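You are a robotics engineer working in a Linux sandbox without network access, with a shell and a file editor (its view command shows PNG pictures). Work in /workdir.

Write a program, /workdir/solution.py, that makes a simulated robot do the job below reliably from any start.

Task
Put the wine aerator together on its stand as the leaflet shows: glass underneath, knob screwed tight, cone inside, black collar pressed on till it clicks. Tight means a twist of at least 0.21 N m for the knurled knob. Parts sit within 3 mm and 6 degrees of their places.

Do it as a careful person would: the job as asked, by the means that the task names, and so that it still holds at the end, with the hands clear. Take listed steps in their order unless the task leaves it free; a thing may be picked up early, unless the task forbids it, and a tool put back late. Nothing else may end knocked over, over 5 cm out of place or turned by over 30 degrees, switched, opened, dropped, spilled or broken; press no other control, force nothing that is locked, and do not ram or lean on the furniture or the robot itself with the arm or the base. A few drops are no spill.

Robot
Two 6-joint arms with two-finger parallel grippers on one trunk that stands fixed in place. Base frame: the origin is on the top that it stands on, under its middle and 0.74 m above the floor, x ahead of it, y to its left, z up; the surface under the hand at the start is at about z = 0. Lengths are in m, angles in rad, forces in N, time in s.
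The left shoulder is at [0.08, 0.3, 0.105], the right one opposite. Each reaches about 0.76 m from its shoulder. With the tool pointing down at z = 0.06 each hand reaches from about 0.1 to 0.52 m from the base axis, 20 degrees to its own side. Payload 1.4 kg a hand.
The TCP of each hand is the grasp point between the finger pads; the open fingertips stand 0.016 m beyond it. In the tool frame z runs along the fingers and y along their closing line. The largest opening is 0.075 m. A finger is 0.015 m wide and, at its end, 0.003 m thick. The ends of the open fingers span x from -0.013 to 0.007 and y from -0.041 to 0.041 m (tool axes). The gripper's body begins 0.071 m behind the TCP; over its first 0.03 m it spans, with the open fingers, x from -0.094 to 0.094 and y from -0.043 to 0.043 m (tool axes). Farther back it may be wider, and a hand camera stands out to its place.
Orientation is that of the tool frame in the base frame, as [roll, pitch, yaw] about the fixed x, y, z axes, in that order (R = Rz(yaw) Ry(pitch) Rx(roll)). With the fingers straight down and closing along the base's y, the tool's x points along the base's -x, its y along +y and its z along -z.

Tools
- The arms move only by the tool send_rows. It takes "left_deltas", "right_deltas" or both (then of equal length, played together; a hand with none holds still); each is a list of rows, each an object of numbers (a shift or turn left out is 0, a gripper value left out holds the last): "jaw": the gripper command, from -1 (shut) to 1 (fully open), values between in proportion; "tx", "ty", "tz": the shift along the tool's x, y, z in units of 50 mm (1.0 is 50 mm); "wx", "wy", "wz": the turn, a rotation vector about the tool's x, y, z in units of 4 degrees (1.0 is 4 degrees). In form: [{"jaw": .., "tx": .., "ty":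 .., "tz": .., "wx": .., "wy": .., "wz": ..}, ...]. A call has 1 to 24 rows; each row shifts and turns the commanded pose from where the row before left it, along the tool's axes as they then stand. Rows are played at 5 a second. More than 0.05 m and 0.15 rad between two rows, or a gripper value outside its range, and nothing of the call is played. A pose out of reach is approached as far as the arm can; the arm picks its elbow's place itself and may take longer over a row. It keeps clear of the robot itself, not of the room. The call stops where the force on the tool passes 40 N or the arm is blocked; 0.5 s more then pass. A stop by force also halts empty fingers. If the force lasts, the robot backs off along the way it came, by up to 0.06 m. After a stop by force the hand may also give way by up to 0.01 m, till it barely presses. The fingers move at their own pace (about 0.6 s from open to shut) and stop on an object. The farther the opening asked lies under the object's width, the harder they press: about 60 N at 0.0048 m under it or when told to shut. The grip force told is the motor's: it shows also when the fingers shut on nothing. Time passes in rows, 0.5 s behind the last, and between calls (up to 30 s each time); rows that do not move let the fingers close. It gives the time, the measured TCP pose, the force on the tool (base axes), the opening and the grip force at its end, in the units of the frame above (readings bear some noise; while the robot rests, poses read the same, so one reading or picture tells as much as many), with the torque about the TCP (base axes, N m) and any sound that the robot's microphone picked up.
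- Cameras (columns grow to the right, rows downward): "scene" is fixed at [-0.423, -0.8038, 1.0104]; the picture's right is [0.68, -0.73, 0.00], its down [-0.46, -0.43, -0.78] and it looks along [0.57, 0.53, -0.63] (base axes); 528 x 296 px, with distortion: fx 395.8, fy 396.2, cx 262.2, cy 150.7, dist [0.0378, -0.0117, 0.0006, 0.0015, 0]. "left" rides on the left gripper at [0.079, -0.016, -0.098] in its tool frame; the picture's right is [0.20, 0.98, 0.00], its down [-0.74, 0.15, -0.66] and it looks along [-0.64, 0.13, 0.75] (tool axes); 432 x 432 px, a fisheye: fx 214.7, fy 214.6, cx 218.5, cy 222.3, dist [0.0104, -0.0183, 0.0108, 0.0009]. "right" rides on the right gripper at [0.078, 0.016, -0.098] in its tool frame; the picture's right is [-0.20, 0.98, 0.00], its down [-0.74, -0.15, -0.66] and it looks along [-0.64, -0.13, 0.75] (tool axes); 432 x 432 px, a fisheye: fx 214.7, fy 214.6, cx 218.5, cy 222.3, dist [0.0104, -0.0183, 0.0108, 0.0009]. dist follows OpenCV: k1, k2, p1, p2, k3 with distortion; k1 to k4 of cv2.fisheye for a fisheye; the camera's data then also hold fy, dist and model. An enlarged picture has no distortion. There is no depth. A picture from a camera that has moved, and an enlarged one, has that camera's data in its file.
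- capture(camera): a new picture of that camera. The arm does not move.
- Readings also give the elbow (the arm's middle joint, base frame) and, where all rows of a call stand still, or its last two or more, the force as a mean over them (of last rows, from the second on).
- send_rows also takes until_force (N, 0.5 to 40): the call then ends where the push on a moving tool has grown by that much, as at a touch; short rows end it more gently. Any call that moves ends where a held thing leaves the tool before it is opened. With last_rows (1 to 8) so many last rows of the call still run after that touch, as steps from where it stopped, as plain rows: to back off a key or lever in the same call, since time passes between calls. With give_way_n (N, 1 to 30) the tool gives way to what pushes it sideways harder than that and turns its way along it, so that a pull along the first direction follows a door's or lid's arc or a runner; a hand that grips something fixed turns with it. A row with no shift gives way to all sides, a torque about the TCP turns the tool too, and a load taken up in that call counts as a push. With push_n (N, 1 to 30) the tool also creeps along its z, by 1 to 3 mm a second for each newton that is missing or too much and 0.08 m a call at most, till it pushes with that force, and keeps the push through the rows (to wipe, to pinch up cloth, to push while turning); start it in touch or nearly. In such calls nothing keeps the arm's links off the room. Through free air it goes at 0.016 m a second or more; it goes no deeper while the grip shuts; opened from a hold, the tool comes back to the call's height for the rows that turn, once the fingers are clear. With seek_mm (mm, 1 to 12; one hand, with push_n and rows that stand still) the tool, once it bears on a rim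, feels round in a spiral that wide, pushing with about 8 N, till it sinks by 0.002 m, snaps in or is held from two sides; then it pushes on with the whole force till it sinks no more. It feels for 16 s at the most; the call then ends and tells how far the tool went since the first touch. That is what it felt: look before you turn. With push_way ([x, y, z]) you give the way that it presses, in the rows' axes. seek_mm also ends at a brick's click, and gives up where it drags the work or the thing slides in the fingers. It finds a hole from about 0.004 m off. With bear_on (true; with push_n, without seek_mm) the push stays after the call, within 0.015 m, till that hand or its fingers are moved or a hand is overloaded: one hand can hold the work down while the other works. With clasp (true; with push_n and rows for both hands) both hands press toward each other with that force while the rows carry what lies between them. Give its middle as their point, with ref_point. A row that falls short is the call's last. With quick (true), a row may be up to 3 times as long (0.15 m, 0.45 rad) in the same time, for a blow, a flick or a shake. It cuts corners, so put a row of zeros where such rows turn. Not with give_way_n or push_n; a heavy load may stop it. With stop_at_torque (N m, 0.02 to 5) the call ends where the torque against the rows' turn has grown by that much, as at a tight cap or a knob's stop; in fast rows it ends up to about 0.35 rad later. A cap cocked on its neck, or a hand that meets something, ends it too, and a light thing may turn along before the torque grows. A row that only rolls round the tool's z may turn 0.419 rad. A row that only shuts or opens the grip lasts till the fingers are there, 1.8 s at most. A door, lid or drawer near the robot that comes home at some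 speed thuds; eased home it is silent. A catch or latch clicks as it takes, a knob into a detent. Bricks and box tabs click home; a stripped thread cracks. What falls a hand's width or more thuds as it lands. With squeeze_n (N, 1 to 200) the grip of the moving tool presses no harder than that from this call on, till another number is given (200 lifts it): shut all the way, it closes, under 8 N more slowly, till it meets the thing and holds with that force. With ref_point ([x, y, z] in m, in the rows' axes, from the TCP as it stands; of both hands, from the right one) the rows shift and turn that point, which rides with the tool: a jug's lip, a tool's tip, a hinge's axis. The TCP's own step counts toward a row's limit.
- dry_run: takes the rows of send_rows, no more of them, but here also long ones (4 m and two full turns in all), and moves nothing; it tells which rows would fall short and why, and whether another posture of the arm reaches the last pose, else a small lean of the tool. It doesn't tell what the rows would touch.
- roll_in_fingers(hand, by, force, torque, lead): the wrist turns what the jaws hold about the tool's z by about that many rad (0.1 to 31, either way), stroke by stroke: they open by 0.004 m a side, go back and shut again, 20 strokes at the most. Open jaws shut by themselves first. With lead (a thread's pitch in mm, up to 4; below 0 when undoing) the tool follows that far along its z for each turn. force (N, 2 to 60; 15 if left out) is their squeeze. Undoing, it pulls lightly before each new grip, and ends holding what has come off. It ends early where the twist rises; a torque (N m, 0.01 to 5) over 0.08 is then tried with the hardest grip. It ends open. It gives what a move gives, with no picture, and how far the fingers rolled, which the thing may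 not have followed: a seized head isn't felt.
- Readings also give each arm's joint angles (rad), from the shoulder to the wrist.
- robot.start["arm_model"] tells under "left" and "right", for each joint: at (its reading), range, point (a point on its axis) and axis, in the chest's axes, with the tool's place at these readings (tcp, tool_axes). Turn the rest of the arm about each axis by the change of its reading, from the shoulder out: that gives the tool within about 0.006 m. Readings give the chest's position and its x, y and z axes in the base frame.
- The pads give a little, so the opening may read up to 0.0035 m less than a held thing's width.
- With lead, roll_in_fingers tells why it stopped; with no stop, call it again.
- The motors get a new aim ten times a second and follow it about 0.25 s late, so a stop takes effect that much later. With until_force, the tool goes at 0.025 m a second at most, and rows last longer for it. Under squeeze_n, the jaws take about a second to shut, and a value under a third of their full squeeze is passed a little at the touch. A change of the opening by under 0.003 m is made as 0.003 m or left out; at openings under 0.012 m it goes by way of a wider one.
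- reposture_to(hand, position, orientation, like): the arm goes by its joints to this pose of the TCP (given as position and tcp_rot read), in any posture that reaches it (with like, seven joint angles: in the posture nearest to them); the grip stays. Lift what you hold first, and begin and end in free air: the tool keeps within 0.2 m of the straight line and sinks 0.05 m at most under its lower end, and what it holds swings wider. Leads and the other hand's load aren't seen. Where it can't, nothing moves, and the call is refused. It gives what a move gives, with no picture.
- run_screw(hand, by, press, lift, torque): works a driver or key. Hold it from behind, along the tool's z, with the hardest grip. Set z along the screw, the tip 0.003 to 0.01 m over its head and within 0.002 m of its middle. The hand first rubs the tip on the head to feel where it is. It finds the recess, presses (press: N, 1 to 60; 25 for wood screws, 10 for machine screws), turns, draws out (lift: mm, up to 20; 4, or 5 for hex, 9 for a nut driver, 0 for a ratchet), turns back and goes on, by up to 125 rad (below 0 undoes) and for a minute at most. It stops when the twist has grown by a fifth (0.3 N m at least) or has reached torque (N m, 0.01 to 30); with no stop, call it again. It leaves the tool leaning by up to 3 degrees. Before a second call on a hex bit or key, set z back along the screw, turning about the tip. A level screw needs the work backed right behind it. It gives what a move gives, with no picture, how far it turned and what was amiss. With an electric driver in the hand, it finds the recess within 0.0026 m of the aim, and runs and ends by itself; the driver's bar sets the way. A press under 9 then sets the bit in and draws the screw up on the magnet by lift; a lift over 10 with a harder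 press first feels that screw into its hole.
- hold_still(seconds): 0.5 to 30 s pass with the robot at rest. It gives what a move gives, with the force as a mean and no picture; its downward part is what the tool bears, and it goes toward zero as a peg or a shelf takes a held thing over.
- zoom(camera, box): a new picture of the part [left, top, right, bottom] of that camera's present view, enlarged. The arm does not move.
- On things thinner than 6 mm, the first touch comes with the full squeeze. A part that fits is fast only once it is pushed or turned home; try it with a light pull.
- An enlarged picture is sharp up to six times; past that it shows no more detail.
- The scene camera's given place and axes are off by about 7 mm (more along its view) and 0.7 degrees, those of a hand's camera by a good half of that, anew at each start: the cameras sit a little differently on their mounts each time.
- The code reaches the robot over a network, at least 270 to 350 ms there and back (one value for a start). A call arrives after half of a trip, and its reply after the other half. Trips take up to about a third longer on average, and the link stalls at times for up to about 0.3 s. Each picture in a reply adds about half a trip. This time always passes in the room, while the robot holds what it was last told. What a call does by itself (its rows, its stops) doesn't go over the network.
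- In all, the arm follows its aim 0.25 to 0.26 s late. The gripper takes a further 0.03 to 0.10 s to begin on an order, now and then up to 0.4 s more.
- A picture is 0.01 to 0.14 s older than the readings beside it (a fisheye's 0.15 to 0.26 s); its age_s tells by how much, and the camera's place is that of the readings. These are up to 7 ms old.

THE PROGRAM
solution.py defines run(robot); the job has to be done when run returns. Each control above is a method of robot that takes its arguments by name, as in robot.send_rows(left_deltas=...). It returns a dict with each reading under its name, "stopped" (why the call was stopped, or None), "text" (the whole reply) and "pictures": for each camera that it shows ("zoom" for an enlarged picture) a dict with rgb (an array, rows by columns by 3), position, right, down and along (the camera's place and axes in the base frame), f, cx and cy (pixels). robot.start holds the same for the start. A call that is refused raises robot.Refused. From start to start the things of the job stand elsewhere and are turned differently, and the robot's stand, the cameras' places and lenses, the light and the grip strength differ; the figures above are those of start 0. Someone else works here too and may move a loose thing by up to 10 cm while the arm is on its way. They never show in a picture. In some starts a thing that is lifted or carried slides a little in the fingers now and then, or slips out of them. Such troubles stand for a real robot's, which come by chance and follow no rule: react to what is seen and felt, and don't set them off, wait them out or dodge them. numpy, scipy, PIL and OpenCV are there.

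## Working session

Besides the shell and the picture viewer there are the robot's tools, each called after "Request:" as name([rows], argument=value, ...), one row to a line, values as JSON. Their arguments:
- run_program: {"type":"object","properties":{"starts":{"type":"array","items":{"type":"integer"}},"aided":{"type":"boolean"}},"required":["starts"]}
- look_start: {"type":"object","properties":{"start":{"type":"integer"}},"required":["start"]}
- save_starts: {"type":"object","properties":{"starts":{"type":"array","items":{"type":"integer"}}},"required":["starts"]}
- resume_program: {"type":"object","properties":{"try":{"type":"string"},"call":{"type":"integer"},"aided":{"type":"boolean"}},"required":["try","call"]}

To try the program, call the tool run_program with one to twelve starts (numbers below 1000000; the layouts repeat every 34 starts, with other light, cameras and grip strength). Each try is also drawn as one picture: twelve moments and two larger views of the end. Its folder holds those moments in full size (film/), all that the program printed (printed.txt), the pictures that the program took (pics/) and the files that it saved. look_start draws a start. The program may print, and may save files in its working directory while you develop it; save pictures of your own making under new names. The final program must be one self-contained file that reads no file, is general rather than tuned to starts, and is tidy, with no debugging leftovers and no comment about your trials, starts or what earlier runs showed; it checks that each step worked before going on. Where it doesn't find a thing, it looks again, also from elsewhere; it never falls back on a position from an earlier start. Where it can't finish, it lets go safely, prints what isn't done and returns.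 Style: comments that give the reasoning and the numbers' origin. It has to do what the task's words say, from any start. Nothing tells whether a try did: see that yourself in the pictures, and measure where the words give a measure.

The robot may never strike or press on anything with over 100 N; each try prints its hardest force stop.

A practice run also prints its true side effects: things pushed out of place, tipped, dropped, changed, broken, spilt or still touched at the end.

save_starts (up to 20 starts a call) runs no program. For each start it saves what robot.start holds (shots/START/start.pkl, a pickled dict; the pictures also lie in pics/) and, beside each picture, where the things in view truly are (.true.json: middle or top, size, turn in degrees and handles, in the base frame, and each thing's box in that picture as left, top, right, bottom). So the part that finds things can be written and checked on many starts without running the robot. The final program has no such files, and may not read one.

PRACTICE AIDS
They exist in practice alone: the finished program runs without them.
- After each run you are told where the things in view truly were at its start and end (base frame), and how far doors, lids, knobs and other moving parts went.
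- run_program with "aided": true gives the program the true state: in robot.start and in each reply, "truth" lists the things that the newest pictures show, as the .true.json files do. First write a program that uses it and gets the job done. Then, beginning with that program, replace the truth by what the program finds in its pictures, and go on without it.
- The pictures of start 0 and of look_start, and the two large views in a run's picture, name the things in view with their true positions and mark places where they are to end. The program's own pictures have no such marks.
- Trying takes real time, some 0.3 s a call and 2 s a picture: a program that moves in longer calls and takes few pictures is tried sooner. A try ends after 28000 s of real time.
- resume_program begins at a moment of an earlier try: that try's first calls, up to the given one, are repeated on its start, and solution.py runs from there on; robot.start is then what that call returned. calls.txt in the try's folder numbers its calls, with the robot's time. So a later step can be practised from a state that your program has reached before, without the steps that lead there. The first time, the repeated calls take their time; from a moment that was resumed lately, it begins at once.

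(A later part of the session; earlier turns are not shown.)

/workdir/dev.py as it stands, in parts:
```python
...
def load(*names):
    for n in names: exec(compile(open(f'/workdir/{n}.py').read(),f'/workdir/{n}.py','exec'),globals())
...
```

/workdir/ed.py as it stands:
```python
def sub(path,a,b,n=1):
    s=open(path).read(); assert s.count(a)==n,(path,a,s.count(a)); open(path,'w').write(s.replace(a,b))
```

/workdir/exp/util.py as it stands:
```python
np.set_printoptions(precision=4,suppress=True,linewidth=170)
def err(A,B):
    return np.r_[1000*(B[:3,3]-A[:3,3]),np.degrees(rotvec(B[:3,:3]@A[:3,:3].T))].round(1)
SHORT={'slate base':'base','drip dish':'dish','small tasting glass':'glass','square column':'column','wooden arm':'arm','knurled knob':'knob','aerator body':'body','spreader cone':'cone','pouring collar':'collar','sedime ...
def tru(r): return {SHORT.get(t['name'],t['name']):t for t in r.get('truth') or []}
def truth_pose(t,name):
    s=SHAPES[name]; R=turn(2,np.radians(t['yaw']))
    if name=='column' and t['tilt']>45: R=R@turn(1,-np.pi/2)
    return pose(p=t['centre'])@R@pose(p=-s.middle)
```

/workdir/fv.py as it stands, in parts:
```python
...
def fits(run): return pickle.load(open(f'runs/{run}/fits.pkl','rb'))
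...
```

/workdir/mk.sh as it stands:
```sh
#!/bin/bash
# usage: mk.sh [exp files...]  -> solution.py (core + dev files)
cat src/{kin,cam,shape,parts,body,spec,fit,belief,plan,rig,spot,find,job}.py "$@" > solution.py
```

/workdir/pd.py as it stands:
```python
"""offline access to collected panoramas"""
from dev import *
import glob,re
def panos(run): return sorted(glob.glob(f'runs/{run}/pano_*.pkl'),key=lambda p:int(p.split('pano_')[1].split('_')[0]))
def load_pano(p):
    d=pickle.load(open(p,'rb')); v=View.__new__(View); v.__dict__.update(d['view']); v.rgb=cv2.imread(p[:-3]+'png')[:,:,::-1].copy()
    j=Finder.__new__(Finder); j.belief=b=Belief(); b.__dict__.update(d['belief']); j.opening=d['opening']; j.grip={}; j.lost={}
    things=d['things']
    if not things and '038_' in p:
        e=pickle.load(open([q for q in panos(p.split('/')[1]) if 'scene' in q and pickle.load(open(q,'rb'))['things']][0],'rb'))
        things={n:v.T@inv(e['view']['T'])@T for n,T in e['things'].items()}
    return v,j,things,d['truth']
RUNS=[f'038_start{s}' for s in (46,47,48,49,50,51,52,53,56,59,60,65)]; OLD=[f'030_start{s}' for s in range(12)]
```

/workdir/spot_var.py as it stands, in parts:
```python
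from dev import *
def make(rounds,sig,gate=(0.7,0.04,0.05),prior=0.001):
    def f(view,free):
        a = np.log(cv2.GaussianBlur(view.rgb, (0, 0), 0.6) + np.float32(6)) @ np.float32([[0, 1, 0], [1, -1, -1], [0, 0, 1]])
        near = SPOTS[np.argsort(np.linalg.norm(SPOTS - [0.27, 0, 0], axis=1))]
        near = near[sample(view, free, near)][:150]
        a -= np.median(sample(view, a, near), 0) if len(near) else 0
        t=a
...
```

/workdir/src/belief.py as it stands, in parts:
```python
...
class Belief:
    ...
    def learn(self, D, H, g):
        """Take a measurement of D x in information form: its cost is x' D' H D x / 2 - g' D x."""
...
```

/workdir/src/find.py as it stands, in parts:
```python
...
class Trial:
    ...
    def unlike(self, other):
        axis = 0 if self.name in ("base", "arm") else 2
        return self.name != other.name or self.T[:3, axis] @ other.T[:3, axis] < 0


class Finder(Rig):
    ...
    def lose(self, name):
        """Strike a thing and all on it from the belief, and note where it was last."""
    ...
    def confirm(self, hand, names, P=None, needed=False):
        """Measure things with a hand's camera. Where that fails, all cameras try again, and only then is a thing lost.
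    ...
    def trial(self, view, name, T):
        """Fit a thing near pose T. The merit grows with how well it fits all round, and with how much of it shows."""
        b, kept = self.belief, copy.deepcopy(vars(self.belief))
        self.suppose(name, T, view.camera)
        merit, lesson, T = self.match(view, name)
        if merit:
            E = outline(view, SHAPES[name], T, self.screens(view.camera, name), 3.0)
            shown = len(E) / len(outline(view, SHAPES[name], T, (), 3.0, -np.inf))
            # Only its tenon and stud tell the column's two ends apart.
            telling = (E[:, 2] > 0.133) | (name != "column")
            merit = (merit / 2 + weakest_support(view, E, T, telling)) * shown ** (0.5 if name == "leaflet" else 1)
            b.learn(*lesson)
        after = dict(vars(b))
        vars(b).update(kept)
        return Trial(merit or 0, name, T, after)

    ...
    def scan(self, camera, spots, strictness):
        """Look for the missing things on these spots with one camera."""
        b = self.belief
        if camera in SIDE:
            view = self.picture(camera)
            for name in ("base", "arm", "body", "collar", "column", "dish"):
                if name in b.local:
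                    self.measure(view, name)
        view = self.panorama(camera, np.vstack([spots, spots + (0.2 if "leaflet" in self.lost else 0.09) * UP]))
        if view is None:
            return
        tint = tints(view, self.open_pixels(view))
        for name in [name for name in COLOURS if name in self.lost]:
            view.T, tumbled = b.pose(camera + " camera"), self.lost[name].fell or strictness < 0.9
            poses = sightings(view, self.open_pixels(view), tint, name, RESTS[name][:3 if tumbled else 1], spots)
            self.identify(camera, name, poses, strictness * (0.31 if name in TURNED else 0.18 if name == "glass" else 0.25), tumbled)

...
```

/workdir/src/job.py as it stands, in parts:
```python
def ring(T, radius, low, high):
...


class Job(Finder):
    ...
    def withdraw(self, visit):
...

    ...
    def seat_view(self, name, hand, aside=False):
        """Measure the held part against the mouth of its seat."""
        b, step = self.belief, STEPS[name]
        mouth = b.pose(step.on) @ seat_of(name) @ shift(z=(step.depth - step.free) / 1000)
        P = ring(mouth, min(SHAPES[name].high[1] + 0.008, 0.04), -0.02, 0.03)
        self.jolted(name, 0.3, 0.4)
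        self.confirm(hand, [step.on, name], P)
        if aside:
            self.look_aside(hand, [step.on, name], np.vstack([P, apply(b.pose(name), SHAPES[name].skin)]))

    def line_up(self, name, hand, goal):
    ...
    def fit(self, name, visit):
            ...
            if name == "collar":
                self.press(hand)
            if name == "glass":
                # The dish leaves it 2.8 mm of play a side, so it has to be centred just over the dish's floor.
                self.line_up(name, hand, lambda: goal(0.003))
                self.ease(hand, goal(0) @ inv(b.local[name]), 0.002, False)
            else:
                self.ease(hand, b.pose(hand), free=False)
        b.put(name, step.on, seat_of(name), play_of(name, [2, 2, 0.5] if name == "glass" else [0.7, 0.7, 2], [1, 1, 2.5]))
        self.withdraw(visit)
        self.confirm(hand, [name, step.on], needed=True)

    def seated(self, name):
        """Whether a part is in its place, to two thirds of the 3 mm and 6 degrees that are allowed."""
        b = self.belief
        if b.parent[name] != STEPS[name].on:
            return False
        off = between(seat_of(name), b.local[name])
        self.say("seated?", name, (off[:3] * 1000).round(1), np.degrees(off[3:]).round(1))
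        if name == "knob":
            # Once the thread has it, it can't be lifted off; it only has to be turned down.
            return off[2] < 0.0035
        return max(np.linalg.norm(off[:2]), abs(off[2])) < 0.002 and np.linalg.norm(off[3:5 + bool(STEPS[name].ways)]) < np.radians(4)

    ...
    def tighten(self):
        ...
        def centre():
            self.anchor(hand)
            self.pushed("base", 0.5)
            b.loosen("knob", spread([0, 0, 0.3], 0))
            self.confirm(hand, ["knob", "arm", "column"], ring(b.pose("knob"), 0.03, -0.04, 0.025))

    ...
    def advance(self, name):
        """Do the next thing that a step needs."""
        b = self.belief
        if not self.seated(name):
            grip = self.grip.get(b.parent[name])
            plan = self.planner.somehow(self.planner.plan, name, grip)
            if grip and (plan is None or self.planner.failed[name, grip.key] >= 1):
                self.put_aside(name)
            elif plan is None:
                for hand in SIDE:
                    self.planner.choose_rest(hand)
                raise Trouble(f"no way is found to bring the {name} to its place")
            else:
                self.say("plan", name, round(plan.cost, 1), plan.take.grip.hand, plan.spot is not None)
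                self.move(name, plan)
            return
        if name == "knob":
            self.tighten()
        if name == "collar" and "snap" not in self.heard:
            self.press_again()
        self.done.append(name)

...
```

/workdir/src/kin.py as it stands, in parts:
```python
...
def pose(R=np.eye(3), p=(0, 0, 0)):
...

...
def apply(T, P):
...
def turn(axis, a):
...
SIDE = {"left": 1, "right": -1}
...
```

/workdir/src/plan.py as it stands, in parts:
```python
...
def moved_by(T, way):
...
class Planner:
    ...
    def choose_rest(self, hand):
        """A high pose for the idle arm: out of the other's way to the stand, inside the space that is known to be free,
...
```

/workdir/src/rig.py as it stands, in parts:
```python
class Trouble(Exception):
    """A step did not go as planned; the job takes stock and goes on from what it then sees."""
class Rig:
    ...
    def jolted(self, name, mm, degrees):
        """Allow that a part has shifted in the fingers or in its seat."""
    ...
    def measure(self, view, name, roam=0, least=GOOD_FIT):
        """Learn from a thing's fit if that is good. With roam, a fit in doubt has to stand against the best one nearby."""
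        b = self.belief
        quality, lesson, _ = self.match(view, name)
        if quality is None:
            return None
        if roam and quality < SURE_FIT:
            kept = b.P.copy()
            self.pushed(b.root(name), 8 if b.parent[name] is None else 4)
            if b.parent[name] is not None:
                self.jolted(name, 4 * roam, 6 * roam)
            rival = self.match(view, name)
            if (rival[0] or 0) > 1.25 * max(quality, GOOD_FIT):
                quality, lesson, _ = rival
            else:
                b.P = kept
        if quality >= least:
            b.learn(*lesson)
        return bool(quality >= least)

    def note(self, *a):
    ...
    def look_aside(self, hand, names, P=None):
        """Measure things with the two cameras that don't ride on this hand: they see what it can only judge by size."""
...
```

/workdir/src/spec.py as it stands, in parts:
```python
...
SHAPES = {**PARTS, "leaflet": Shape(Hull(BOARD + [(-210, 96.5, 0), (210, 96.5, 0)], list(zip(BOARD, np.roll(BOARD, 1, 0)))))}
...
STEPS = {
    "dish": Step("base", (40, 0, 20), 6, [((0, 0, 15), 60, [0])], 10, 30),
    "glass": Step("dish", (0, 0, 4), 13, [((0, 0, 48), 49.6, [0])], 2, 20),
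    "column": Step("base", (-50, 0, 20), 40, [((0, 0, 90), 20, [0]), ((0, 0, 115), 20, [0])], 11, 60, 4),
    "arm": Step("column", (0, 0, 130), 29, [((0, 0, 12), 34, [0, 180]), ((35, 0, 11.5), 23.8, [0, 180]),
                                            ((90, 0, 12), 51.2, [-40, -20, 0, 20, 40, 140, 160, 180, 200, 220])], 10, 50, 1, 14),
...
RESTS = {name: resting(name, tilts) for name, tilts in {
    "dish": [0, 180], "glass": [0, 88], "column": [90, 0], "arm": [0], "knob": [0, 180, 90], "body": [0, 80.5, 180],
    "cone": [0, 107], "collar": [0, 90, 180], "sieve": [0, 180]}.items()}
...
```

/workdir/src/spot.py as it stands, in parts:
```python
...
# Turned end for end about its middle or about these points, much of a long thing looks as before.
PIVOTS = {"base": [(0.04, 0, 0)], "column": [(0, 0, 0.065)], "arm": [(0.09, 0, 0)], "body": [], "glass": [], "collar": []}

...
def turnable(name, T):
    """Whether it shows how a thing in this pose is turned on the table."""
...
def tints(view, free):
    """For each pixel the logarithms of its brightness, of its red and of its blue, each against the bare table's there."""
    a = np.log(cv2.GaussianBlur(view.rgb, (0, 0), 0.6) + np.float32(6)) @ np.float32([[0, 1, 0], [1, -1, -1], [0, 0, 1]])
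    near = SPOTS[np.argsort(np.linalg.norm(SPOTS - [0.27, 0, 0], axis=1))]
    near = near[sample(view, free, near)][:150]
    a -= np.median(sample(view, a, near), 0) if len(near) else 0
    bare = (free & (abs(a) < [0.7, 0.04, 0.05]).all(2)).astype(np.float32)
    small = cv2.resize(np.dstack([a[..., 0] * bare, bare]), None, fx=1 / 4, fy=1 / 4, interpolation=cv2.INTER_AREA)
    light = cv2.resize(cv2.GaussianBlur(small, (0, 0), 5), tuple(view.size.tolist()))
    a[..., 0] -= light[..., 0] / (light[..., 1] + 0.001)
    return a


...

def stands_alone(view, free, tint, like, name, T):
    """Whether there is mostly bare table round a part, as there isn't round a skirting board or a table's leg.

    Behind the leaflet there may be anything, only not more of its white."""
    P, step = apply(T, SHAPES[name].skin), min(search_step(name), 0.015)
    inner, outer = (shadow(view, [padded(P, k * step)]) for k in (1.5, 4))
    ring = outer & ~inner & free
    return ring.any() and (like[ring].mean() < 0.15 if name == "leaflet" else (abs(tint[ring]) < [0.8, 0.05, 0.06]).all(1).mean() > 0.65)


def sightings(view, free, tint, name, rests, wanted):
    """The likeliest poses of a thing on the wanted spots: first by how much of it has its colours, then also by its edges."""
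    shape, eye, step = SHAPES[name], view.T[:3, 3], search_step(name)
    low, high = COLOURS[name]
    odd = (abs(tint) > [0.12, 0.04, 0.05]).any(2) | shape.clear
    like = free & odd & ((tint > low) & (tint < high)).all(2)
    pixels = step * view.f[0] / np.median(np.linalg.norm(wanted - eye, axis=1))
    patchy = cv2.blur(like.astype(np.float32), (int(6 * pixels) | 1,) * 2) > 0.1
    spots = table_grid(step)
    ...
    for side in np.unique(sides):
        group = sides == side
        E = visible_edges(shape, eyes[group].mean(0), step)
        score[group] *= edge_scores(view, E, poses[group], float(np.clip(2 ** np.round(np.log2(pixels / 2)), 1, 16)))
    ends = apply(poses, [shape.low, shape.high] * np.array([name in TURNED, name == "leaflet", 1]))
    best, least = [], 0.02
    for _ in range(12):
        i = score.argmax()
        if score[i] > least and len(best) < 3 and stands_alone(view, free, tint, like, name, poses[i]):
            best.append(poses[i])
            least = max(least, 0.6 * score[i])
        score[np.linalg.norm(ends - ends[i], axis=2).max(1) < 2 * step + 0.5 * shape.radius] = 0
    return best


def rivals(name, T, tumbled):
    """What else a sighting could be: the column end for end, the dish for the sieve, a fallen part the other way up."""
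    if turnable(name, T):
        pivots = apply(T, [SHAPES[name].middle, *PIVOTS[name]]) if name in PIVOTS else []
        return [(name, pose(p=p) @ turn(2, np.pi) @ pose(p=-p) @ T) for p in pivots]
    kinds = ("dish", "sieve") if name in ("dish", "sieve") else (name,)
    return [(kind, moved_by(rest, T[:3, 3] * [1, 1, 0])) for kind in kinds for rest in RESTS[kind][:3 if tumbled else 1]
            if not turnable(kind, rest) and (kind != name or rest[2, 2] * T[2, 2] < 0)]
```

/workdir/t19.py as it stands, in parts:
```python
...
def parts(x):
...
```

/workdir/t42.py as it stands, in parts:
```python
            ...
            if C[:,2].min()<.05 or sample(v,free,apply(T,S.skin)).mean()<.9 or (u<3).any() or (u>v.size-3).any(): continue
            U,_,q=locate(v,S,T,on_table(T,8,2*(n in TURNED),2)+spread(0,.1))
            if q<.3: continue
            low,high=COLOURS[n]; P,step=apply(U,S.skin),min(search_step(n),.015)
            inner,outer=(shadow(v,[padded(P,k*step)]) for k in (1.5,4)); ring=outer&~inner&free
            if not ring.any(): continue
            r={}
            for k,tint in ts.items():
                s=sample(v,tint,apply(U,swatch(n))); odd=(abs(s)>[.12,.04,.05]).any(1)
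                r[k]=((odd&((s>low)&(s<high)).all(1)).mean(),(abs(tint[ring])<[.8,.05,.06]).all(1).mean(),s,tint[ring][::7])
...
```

```bash
cd /workdir && sed -i 's/if q<.3: continue/if q<.2: continue/; s/on_table(T,8,2\*(n in TURNED),2)/on_table(T,12,2*(n in TURNED),2)/; s/ps\[:14\]/ps[:30]/' t42.py && cat >> t42.py <<'E'
for p,m,r in rec:
    if min(r['r3'][0]-.5,r['r3'][1]-.65,r['old'][0]-.5,r['old'][1]-.65)<=0: print(p[5:-4],m,{k:np.round(r[k][:2],2) for k in ('old','r3')})
E
export OMP_NUM_THREADS=1 OPENBLAS_NUM_THREADS=1; ulimit -v 2500000; time timeout 560 python t42.py | awk '/^old|^r3$/{p=1} /^r1|^r3s8|^r3g/{p=0} /^04/{p=1} p'
```

```text
old
  base    n= 38 like<.5:  0  alone<.65:  0  either  0
  dish    n= 63 like<.5:  1  alone<.65:  0  either  1
  column  n= 27 like<.5:  0  alone<.65:  2  either  2
  arm     n= 49 like<.5:  0  alone<.65:  0  either  0
  knob    n= 68 like<.5:  0  alone<.65:  0  either  0
  body    n= 48 like<.5:  0  alone<.65:  1  either  1
  cone    n= 54 like<.5:  2  alone<.65:  6  either  7
  collar  n= 47 like<.5:  0  alone<.65:  0  either  0
  sieve   n= 37 like<.5:  0  alone<.65:  0  either  0
r3
  base    n= 38 like<.5:  0  alone<.65:  0  either  0
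  dish    n= 63 like<.5:  0  alone<.65:  0  either  0
  column  n= 27 like<.5:  0  alone<.65:  2  either  2
  arm     n= 49 like<.5:  0  alone<.65:  0  either  0
  knob    n= 68 like<.5:  0  alone<.65:  0  either  0
  body    n= 48 like<.5:  0  alone<.65:  0  either  0
  cone    n= 54 like<.5:  0  alone<.65:  3  either  3
  collar  n= 47 like<.5:  0  alone<.65:  0  either  0
  sieve   n= 37 like<.5:  0  alone<.65:  0  either  0
040_start13/pano_79_scene cone {'old': array([0.5 , 0.99]), 'r3': array([0.7, 1. ])}
040_start15/pano_41_left dish {'old': array([0.43, 0.86]), 'r3': array([1., 1.])}
040_start16/pano_26_scene column {'old': array([0.9 , 0.61]), 'r3': array([0.87, 0.6 ])}
040_start16/pano_87_scene column {'old': array([0.83, 0.63]), 'r3': array([0.83, 0.63])}
042_start26/pano_120_left cone {'old': array([0.67, 0.44]), 'r3': array([0.93, 0.64])}
042_start26/pano_237_scene cone {'old': array([0.3, 0. ]), 'r3': array([0.73, 0.41])}
042_start26/pano_250_right body {'old': array([0.97, 0.59]), 'r3': array([0.97, 0.81])}
042_start26/pano_271_scene cone {'old': array([0.63, 0.34]), 'r3': array([0.93, 0.87])}
042_start26/pano_284_left cone {'old': array([0.53, 0.29]), 'r3': array([0.83, 0.78])}
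042_start26/pano_565_left cone {'old': array([0.57, 0.34]), 'r3': array([0.73, 0.62])}
042_start26/pano_605_left cone {'old': array([0.93, 0.61]), 'r3': array([0.97, 1.  ])}
real	1m13.693s
user	1m10.757s
sys	0m2.605s
```

```bash
cd /workdir && export OMP_NUM_THREADS=1 OPENBLAS_NUM_THREADS=1; timeout 300 python fv.py c4 042_start47 p7 7 8 9 && echo ok
```

```text
ok
```

View /workdir/tmp/a.png

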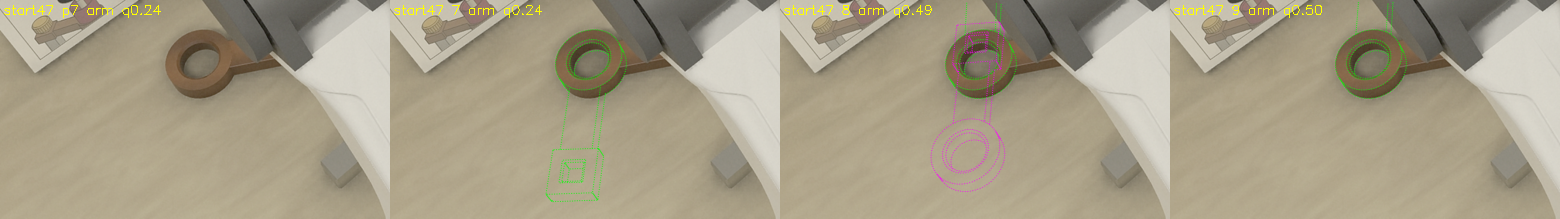

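```bash
cd /workdir && cat ed.py && python - <<'E'
from ed import sub
sub('src/spot.py','''    bare = (free & (abs(a) < [0.7, 0.04, 0.05]).all(2)).astype(np.float32)
    small = cv2.resize(np.dstack([a[..., 0] * bare, bare]), None, fx=1 / 4, fy=1 / 4, interpolation=cv2.INTER_AREA)
    light = cv2.resize(cv2.GaussianBlur(small, (0, 0), 5), tuple(view.size.tolist()))
    a[..., 0] -= light[..., 0] / (light[..., 1] + 0.001)
    return a
''','''    tint = a
    # In shade the table is darker and warmer, so what counts as bare spreads into it round by round.
    for _ in range(3):
        bare = (free & (abs(tint) < [0.7, 0.04, 0.05]).all(2)).astype(np.float32)[..., None]
        small = cv2.resize(np.dstack([a * bare, bare]), None, fx=1 / 4, fy=1 / 4, interpolation=cv2.INTER_AREA)
        table = cv2.resize(cv2.GaussianBlur(small, (0, 0), 5), tuple(view.size.tolist()))
        tint = a - table[..., :3] / (table[..., 3:] + 0.001)
    return tint
''')
sub('src/spot.py','''def stands_alone(view, free, tint, like, name, T):
    """Whether there is mostly bare table round a part, as there isn't round a skirting board or a table's leg.
''','''def bareness(view, free, tint, like, name, T):
    """The share of bare table round a part: there is little round a skirting board or a table's leg.
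''')
sub('src/spot.py','''    return ring.any() and (like[ring].mean() < 0.15 if name == "leaflet" else (abs(tint[ring]) < [0.8, 0.05, 0.06]).all(1).mean() > 0.65)
''','''    if not ring.any():
        return 0
    return 1 - 3 * like[ring].mean() if name == "leaflet" else (abs(tint[ring]) < [0.8, 0.05, 0.06]).all(1).mean()
''')
sub('src/spot.py','def sightings(view, free, tint, name, rests, wanted):','def sightings(view, free, tint, name, rests, wanted, strictness):')
sub('src/spot.py','stands_alone(view, free, tint, like, name, poses[i]):','bareness(view, free, tint, like, name, poses[i]) > 2.2 * strictness - 1.62:')
sub('src/spot.py','''    if turnable(name, T):
        pivots = apply(T, [SHAPES[name].middle, *PIVOTS[name]]) if name in PIVOTS else []
        return [(name, pose(p=p) @ turn(2, np.pi) @ pose(p=-p) @ T) for p in pivots]
    kinds = ("dish", "sieve") if name in ("dish", "sieve") else (name,)
    return [(kind, moved_by(rest, T[:3, 3] * [1, 1, 0])) for kind in kinds for rest in RESTS[kind][:3 if tumbled else 1]
            if not turnable(kind, rest) and (kind != name or rest[2, 2] * T[2, 2] < 0)]
''','''    pivots = apply(T, [SHAPES[name].middle, *PIVOTS.get(name, [])])
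    flipped = [(name, pose(p=p) @ turn(2, np.pi) @ pose(p=-p) @ T) for p in pivots] if turnable(name, T) else []
    kinds = ("dish", "sieve") if name in ("dish", "sieve") else (name,)
    return flipped + [(kind, moved_by(rest, pivots[0] * [1, 1, 0])) for kind in kinds for rest in RESTS[kind][:3 if tumbled else 1]
                      if not turnable(kind, rest) and (kind != name or rest[:3, 2] @ T[:3, 2] < 0.9)]
''')
sub('src/spot.py','''"arm": [(0.09, 0, 0)], "body": [], "glass": [], "collar": []}''','''"arm": [(0.09, 0, 0)]}''')
sub('src/find.py','self.T[:3, axis] @ other.T[:3, axis] < 0','self.T[:3, axis] @ other.T[:3, axis] < 0.7')
sub('src/find.py','''            # Only its tenon and stud tell the column's two ends apart.
            telling = (E[:, 2] > 0.133) | (name != "column")
''','''            # Only its tenon and stud tell the column's two ends apart, and only the square head tells the arm's direction.
            telling = E[:, 2] > 0.133 if name == "column" else (E[:, 0] < 0.02) | (name != "arm")
''')
sub('src/find.py','RESTS[name][:3 if tumbled else 1], spots)','RESTS[name][:3 if tumbled else 1], spots, strictness)')
sub('src/rig.py','''            if b.parent[name] is not None:
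                self.jolted(name, 4 * roam, 6 * roam)
''','''            if b.parent[name] in SIDE:
                self.jolted(name, 4 * roam, 6 * roam)
            elif b.parent[name]:
                self.jolted(name, 0.5, 1.2)
''')
sub('src/job.py','''        self.confirm(hand, [step.on, name], P)
        if aside:
            self.look_aside(hand, [step.on, name], np.vstack([P, apply(b.pose(name), SHAPES[name].skin)]))
''','''        # Of the column little but the stud shows under the knob, so the wooden arm round it is measured too.
        names = ["arm"] * (name == "knob") + [step.on, name]
        # The glass's foot hardly shows in the dish, and a search for it would end on the dish's rim.
        (self.look if name == "glass" else self.confirm)(hand, names, P)
        if aside:
            self.look_aside(hand, names, np.vstack([P, apply(b.pose(name), SHAPES[name].skin)]))
''')
sub('src/job.py','''[1, 1, 2.5]))
        self.withdraw(visit)
''','''[1, 1, 2.5]))
        if step.on != "base":
            self.jolted(step.on, 0.2, 0.5)
        self.withdraw(visit)
''')
sub('src/job.py','''to two thirds of the 3 mm and 6 degrees that are allowed''','''to four fifths of the 3 mm and 6 degrees that are allowed''')
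sub('src/job.py','abs(off[2])) < 0.002 and np.linalg.norm(off[3:5 + bool(STEPS[name].ways)]) < np.radians(4)','abs(off[2])) < 0.0024 and np.linalg.norm(off[3:5 + bool(STEPS[name].ways)]) < np.radians(4.8)')
sub('src/job.py','''                    self.planner.choose_rest(hand)
                raise Trouble(f"no way''','''                    self.planner.choose_rest(hand)
                # It may have been seen wrongly, so it is looked for afresh.
                self.lose(name)
                raise Trouble(f"no way''')
E
cat > t43.py <<'E'
from dev import *
import glob,collections
rows=collections.defaultdict(list)
for p in sorted(glob.glob('runs/04[02]_*/fits.pkl')):
    if '47' in p: continue
    F=pickle.load(open(p,'rb'))
    for i,b in enumerate(F):
        if i and F[i-1]['call']==b['call'] and F[i-1]['name']==b['name']: continue
        if b['name'] not in b['parent'] or b['name']=='leaflet': continue
        par=b['parent'][b['name']]; kind='held' if par in SIDE else 'table' if par is None else 'seated'
        if np.sqrt(np.trace(b['cov'][:3,:3]))>.012: continue
        rows[b['name'],kind,'scene' if b['view']['camera']=='scene' else 'hand'].append(b['q'])
for k in sorted(rows):
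    q=np.array(rows[k]); print(*k,len(q),np.percentile(q,[0,5,25,50]).round(2),'<.17: %d'%(q<.17).sum())
E
export OMP_NUM_THREADS=1 OPENBLAS_NUM_THREADS=1; timeout 500 python t43.py
```

```text
def sub(path,a,b,n=1):
    s=open(path).read(); assert s.count(a)==n,(path,a,s.count(a)); open(path,'w').write(s.replace(a,b))
arm held hand 186 [0.16 0.31 0.37 0.4 ] <.17: 1
arm held scene 40 [0.28 0.32 0.38 0.45] <.17: 0
arm seated hand 1265 [0.01 0.27 0.33 0.39] <.17: 7
arm seated scene 98 [0.19 0.25 0.31 0.36] <.17: 0
arm table hand 148 [0.09 0.21 0.29 0.38] <.17: 2
base table hand 890 [0.08 0.29 0.38 0.42] <.17: 1
base table scene 355 [0.25 0.34 0.39 0.42] <.17: 0
body held hand 195 [0.26 0.32 0.37 0.4 ] <.17: 0
body held scene 15 [0.13 0.14 0.3  0.35] <.17: 2
body seated hand 358 [0.14 0.33 0.44 0.47] <.17: 3
body seated scene 43 [0.   0.   0.37 0.43] <.17: 6
body table hand 130 [0.01 0.03 0.24 0.41] <.17: 16
collar held hand 174 [0.25 0.28 0.33 0.36] <.17: 0
collar held scene 12 [0.3  0.3  0.39 0.45] <.17: 0
collar seated hand 171 [0.19 0.32 0.36 0.4 ] <.17: 0
collar seated scene 20 [0.28 0.31 0.36 0.41] <.17: 0
collar table hand 130 [0.02 0.1  0.25 0.33] <.17: 12
column held hand 257 [0.07 0.32 0.43 0.51] <.17: 2
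column held scene 37 [0.01 0.26 0.38 0.42] <.17: 2
column seated hand 1482 [0.01 0.11 0.34 0.46] <.17: 104
column seated scene 109 [0.02 0.04 0.1  0.25] <.17: 51
column table hand 132 [0.01 0.14 0.34 0.39] <.17: 12
column table scene 12 [0.04 0.04 0.08 0.08] <.17: 11
cone held hand 151 [0.24 0.3  0.35 0.38] <.17: 0
cone held scene 13 [0.01 0.13 0.27 0.3 ] <.17: 1
cone seated hand 20 [0.47 0.53 0.57 0.61] <.17: 0
cone table hand 90 [0.   0.03 0.34 0.39] <.17: 14
dish held hand 150 [0.2  0.31 0.4  0.46] <.17: 0
dish held scene 14 [0.43 0.43 0.45 0.54] <.17: 0
dish seated hand 309 [0.02 0.16 0.35 0.4 ] <.17: 21
dish seated scene 31 [0.33 0.35 0.42 0.49] <.17: 0
dish table hand 124 [0.02 0.19 0.38 0.48] <.17: 4
dish table scene 4 [0.11 0.11 0.11 0.12] <.17: 4
glass held hand 245 [0.   0.21 0.27 0.31] <.17: 6
glass held scene 11 [0.16 0.17 0.23 0.25] <.17: 1
glass seated hand 50 [0.14 0.18 0.22 0.27] <.17: 3
glass table hand 104 [0.01 0.07 0.27 0.3 ] <.17: 8
knob held hand 212 [0.01 0.34 0.44 0.47] <.17: 2
knob held scene 1 [0.48 0.48 0.48 0.48] <.17: 0
knob seated hand 1088 [0.17 0.28 0.37 0.41] <.17: 0
knob table hand 100 [0.02 0.12 0.34 0.38] <.17: 7
sieve held hand 145 [0.22 0.31 0.38 0.42] <.17: 0
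sieve held scene 19 [0.25 0.28 0.37 0.42] <.17: 0
sieve seated hand 20 [0.36 0.36 0.4  0.42] <.17: 0
sieve table hand 110 [0.05 0.23 0.3  0.33] <.17: 5
```

```bash
cd /workdir && python - <<'E'
from ed import sub
sub('src/job.py','self.confirm(hand, ["knob", "arm", "column"], ring','self.confirm(hand, ["knob", "arm"], ring')
sub('src/rig.py','''        if quality >= least:
            b.learn(*lesson)
        return bool(quality >= least)
''','''        # The edges of clear glass are faint: it fits about 0.7 times as well as the other parts.
        seen = bool(quality >= least * (0.7 if name == "glass" else 1))
        if seen:
            b.learn(*lesson)
        return seen
''')
E
for f in runs/0[34]*/log.txt; do grep -q "left the tool" $f && { echo "== $f"; grep -v "^      fit\|sighted\| scan " $f | grep -B2 -A4 "Trouble.*left the tool" | grep -v "TEXT.*stopped in" | cut -c1-140 | grep "plan\|Trouble\|FOUND\|MOVED\|TEXT"; }; done
```

```text
== runs/030_start11/log.txt
266  516s cpu  36 plan knob 0.6 right False
Trouble: the right arm stopped: stopped in row 9 (right hand): the held thing left the tool; the commanded pose is now the measured one
== runs/040_start19/log.txt
649 1558s cpu 100 plan sieve 2.5 right False
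Trouble: the right arm stopped: stopped in row 7 (right hand): the held thing left the tool; the commanded pose is now the measured one
669 1599s cpu 104 FOUND sieve None [-7. -6. -0.] tilt 0/0
669 1599s cpu 104 plan sieve 2.6 right False
== runs/040_start21/log.txt
274  508s cpu  68 plan knob 0.9 left False
Trouble: the left arm stopped: stopped in row 4 (left hand): the held thing left the tool; the commanded pose is now the measured one
300  544s cpu  71 FOUND knob None [ 1. -6.  0.] tilt 0/0
300  544s cpu  72 plan knob 1.0 left False
== runs/040_start22/log.txt
231  346s cpu  63 plan column 4.3 left False
Trouble: the left arm stopped: stopped in row 5 (left hand): the held thing left the tool; the commanded pose is now the measured one
258  382s cpu  67 FOUND column None [ 9. -6. -0.] tilt 90/90
258  382s cpu  67 plan column 5.3 left False
== runs/040_start23/log.txt
   MOVED 1559 column [0.257, 0.073, 0.455] -> [0.422, 0.06, 0.01] -46.0 99.0 tilt 90
Trouble: the left arm stopped: stopped in row 3 (left hand): the held thing left the tool; the commanded pose is now the measured one
1572 1898s cpu 633 FOUND column None [ 7. -3. -0.] tilt 90/90
== runs/042_start26/log.txt
889  979s cpu 184 plan column 6.4 right False
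Trouble: the right arm stopped: stopped in row 4 (right hand): the held thing left the tool; the commanded pose is now the measured one
921 1028s cpu 190 FOUND column None [-7. -1. -0.] tilt 90/90
921 1028s cpu 192 plan column 7.8 left True
942 1101s cpu 193 plan column 4.1 left False
== runs/042_start27/log.txt
 93   65s cpu  39 plan dish 1.1 left False
Trouble: the left arm stopped: stopped in row 12 (left hand): the held thing left the tool; the commanded pose is now the measured one
120  142s cpu  43 FOUND dish None [-1.  1. -1.] tilt 0/0
120  142s cpu  43 plan dish 2.1 left False
== runs/042_start31/log.txt
130  110s cpu  36 plan dish 1.2 left False
Trouble: the left arm stopped: stopped in row 9 (left hand): the held thing left the tool; the commanded pose is now the measured one
157  177s cpu  40 FOUND dish None [-10.   7.  -0.] tilt 0/0
157  177s cpu  40 plan dish 2.0 left False
== runs/042_start32/log.txt
715 1746s cpu 142 plan sieve 0.9 right False
Trouble: the right arm stopped: stopped in row 12 (right hand): the held thing left the tool; the commanded pose is now the measured one
750 1801s cpu 146 FOUND sieve None [ 5.  7. -0.] tilt 0/0
750 1801s cpu 146 plan sieve 1.1 right False
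```

```bash
cd /workdir && export OMP_NUM_THREADS=1 OPENBLAS_NUM_THREADS=1; ./mk.sh exp/util.py exp/harness.py exp/e17.py && timeout 500 python mock.py 13 2 2>&1 | tail -5; (timeout 400 python t31.py 038_start46 038_start47 038_start48 2>&1 | cut -c1-220)
```

```text
The aerator is put together.
13 9 calls 506 pics 193 clock 1213 cpu 13
The aerator is put together.
2 9 calls 553 pics 208 clock 1351 cpu 17
46/pano_26_scene_0 11s 15 found 7 L miss []
46/pano_43_left_0 6s 15 found 1  miss []
46/pano_49_right_0 2s 14 found 0  miss []
46/pano_60_scene_1 8s 18 found 3  miss []
46/pano_71_left_1 2s 13 found 2  miss []
46/pano_77_scene_2 2s 14 found 0  miss []
46/pano_90_right_2 6s 18 found 7 L miss [('dish', [[(0.16, 'dish'), (0.15, 'sieve')], [(0.23, 'dish'), (0.47, 'sieve')]]), ('column', [[(0.03, 'column')], [(0.07, 'column')], [(0.03, 'column')]])]
47/pano_19_scene_0 11s 16 found 9 L miss [] BAD [('leaflet', array([  79.3,    3.4,   -2.9,    0.5,   -0.6, -179.1]), [(array([0.56 , 0.208]), [(0.51, 'leaflet'), (1.19, 'leaflet')])])]
47/pano_36_left_0 7s 18 found 1  miss []
47/pano_42_right_0 3s 16 found 2  miss []
47/pano_57_scene_1 10s 23 found 6 L miss [('base', [[(0.24, 'base'), (0.17, 'base'), (0.1, 'base')], [(0.17, 'base'), (0.24, 'base'), (0.24, 'base')]])]
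47/pano_67_right_1 8s 17 found 6 L miss []
47/pano_76_scene_2 5s 14 found 5 L miss []
47/pano_90_left_2 9s 17 found 7  miss []
48/pano_24_scene_0 11s 13 found 10 L miss []
48/pano_41_left_0 5s 11 found 2  miss []
48/pano_47_right_0 4s 11 found 2  miss []
48/pano_56_scene_1 7s 9 found 2  miss []
48/pano_70_left_1 11s 14 found 5  miss [('glass', [[(0.13, 'glass')], [(0.03, 'glass')], [(0.07, 'glass')]]), ('column', [[(0.05, 'column')], [(0.04, 'column')]])]
48/pano_83_scene_2 8s 14 found 6 L miss [('dish', [[(0.12, 'dish')]]), ('knob', [[(0.15, 'knob')]])]
48/pano_91_right_2 4s 16 found 3  miss []
```

```bash
cd /workdir && python - <<'E'
from ed import sub
sub('src/spot.py','for p in pivots] if turnable(name, T) else []','for p in pivots if turnable(name, T) and name != "leaflet"]')
E
export OMP_NUM_THREADS=1 OPENBLAS_NUM_THREADS=1; ./mk.sh exp/util.py exp/harness.py exp/e17.py; (timeout 550 python t31.py 038_start47 038_start49 038_start50 038_start51 038_start52 2>&1 | cut -c1-200 > tmp/a.txt &  timeout 550 python t31.py 038_start53 038_start56 038_start59 038_start60 038_start65 2>&1 | cut -c1-200 > tmp/b.txt; wait); grep -h -v "miss \[\]$" tmp/a.txt tmp/b.txt; cat tmp/a.txt tmp/b.txt | wc -l
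```

```text
47/pano_57_scene_1 9s 23 found 6 L miss [('base', [[(0.24, 'base'), (0.17, 'base'), (0.1, 'base')], [(0.17, 'base'), (0.24, 'base'), (0.24, 'base')]])]
49/pano_55_scene_1 7s 14 found 4 L miss [('glass', [[(0.18, 'glass')], [(0.05, 'glass')]]), ('collar', [[(0.23, 'collar')]]), ('sieve', [[(0.16, 'sieve'), (0.08, 'dish')]])]
50/pano_25_scene_0 17s 15 found 9  miss [('leaflet', [[(0.29, 'leaflet')]])]
50/pano_58_scene_1 7s 17 found 5 L miss [('base', [[(0.21, 'base'), (0.1, 'base'), (0.15, 'base')], [(0.1, 'base')]]), ('glass', [[(0.13, 'glass')], [(0.05, 'glass')], [(0.05, 'glass')]]), ('body', [[
50/pano_78_scene_2 5s 13 found 3 L miss [('dish', [[(0.15, 'dish'), (0.16, 'sieve')]]), ('column', [[(0.19, 'column'), (0.18, 'column'), (0.17, 'column')], [(0.17, 'column'), (0.19, 'column'), (0.13, 
50/pano_92_right_2 7s 19 found 7 L miss [('glass', [[(0.1, 'glass')], [(0.03, 'glass')], [(0.06, 'glass')]])]
51/pano_71_scene_2 5s 15 found 4  miss [('glass', [[(0.17, 'glass')], [(0.05, 'glass')]])]
52/pano_59_scene_1 9s 14 found 3  miss [('base', [[(0.2, 'base'), (0.14, 'base'), (0.09, 'base')], [(0.14, 'base')]]), ('column', [[(0.1, 'column')], [(0.09, 'column')], [(0.1, 'column')]]), ('knob', 
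52/pano_69_left_1 10s 21 found 2  miss [('base', [[(0.3, 'base'), (0.12, 'base'), (0.11, 'base')], [(0.12, 'base')]]), ('dish', [[(0.17, 'dish'), (0.29, 'sieve')], [(0.2, 'dish'), (0.17, 'sieve')]]), 
53/pano_65_right_1 6s 9 found 1  miss [('column', [[(0.15, 'column')], [(0.12, 'column')]]), ('knob', [[(0.1, 'knob')]])]
53/pano_87_left_2 7s 19 found 9 L miss [('body', [[(0.23, 'body')]])]
59/pano_55_scene_1 5s 14 found 7 L miss [('body', [[(0.07, 'body')]])]
65/pano_19_scene_0 11s 16 found 9 L miss [('column', [[(0.1, 'column')], [(0.08, 'column')], [(0.05, 'column')]])]
65/pano_51_scene_1 5s 16 found 2 L miss [('knob', [[(0.24, 'knob')]]), ('body', [[(0.1, 'body')]]), ('sieve', [[(0.07, 'sieve')]])]
65/pano_65_left_1 7s 15 found 6  miss [('glass', [[(0.14, 'glass')], [(0.02, 'glass')], [(0.07, 'glass')]])]
65/pano_87_right_2 19s 14 found 6  miss [('dish', [[(0.2, 'dish'), (0.2, 'sieve')]]), ('leaflet', [[(0.27, 'leaflet')]])]
70
```

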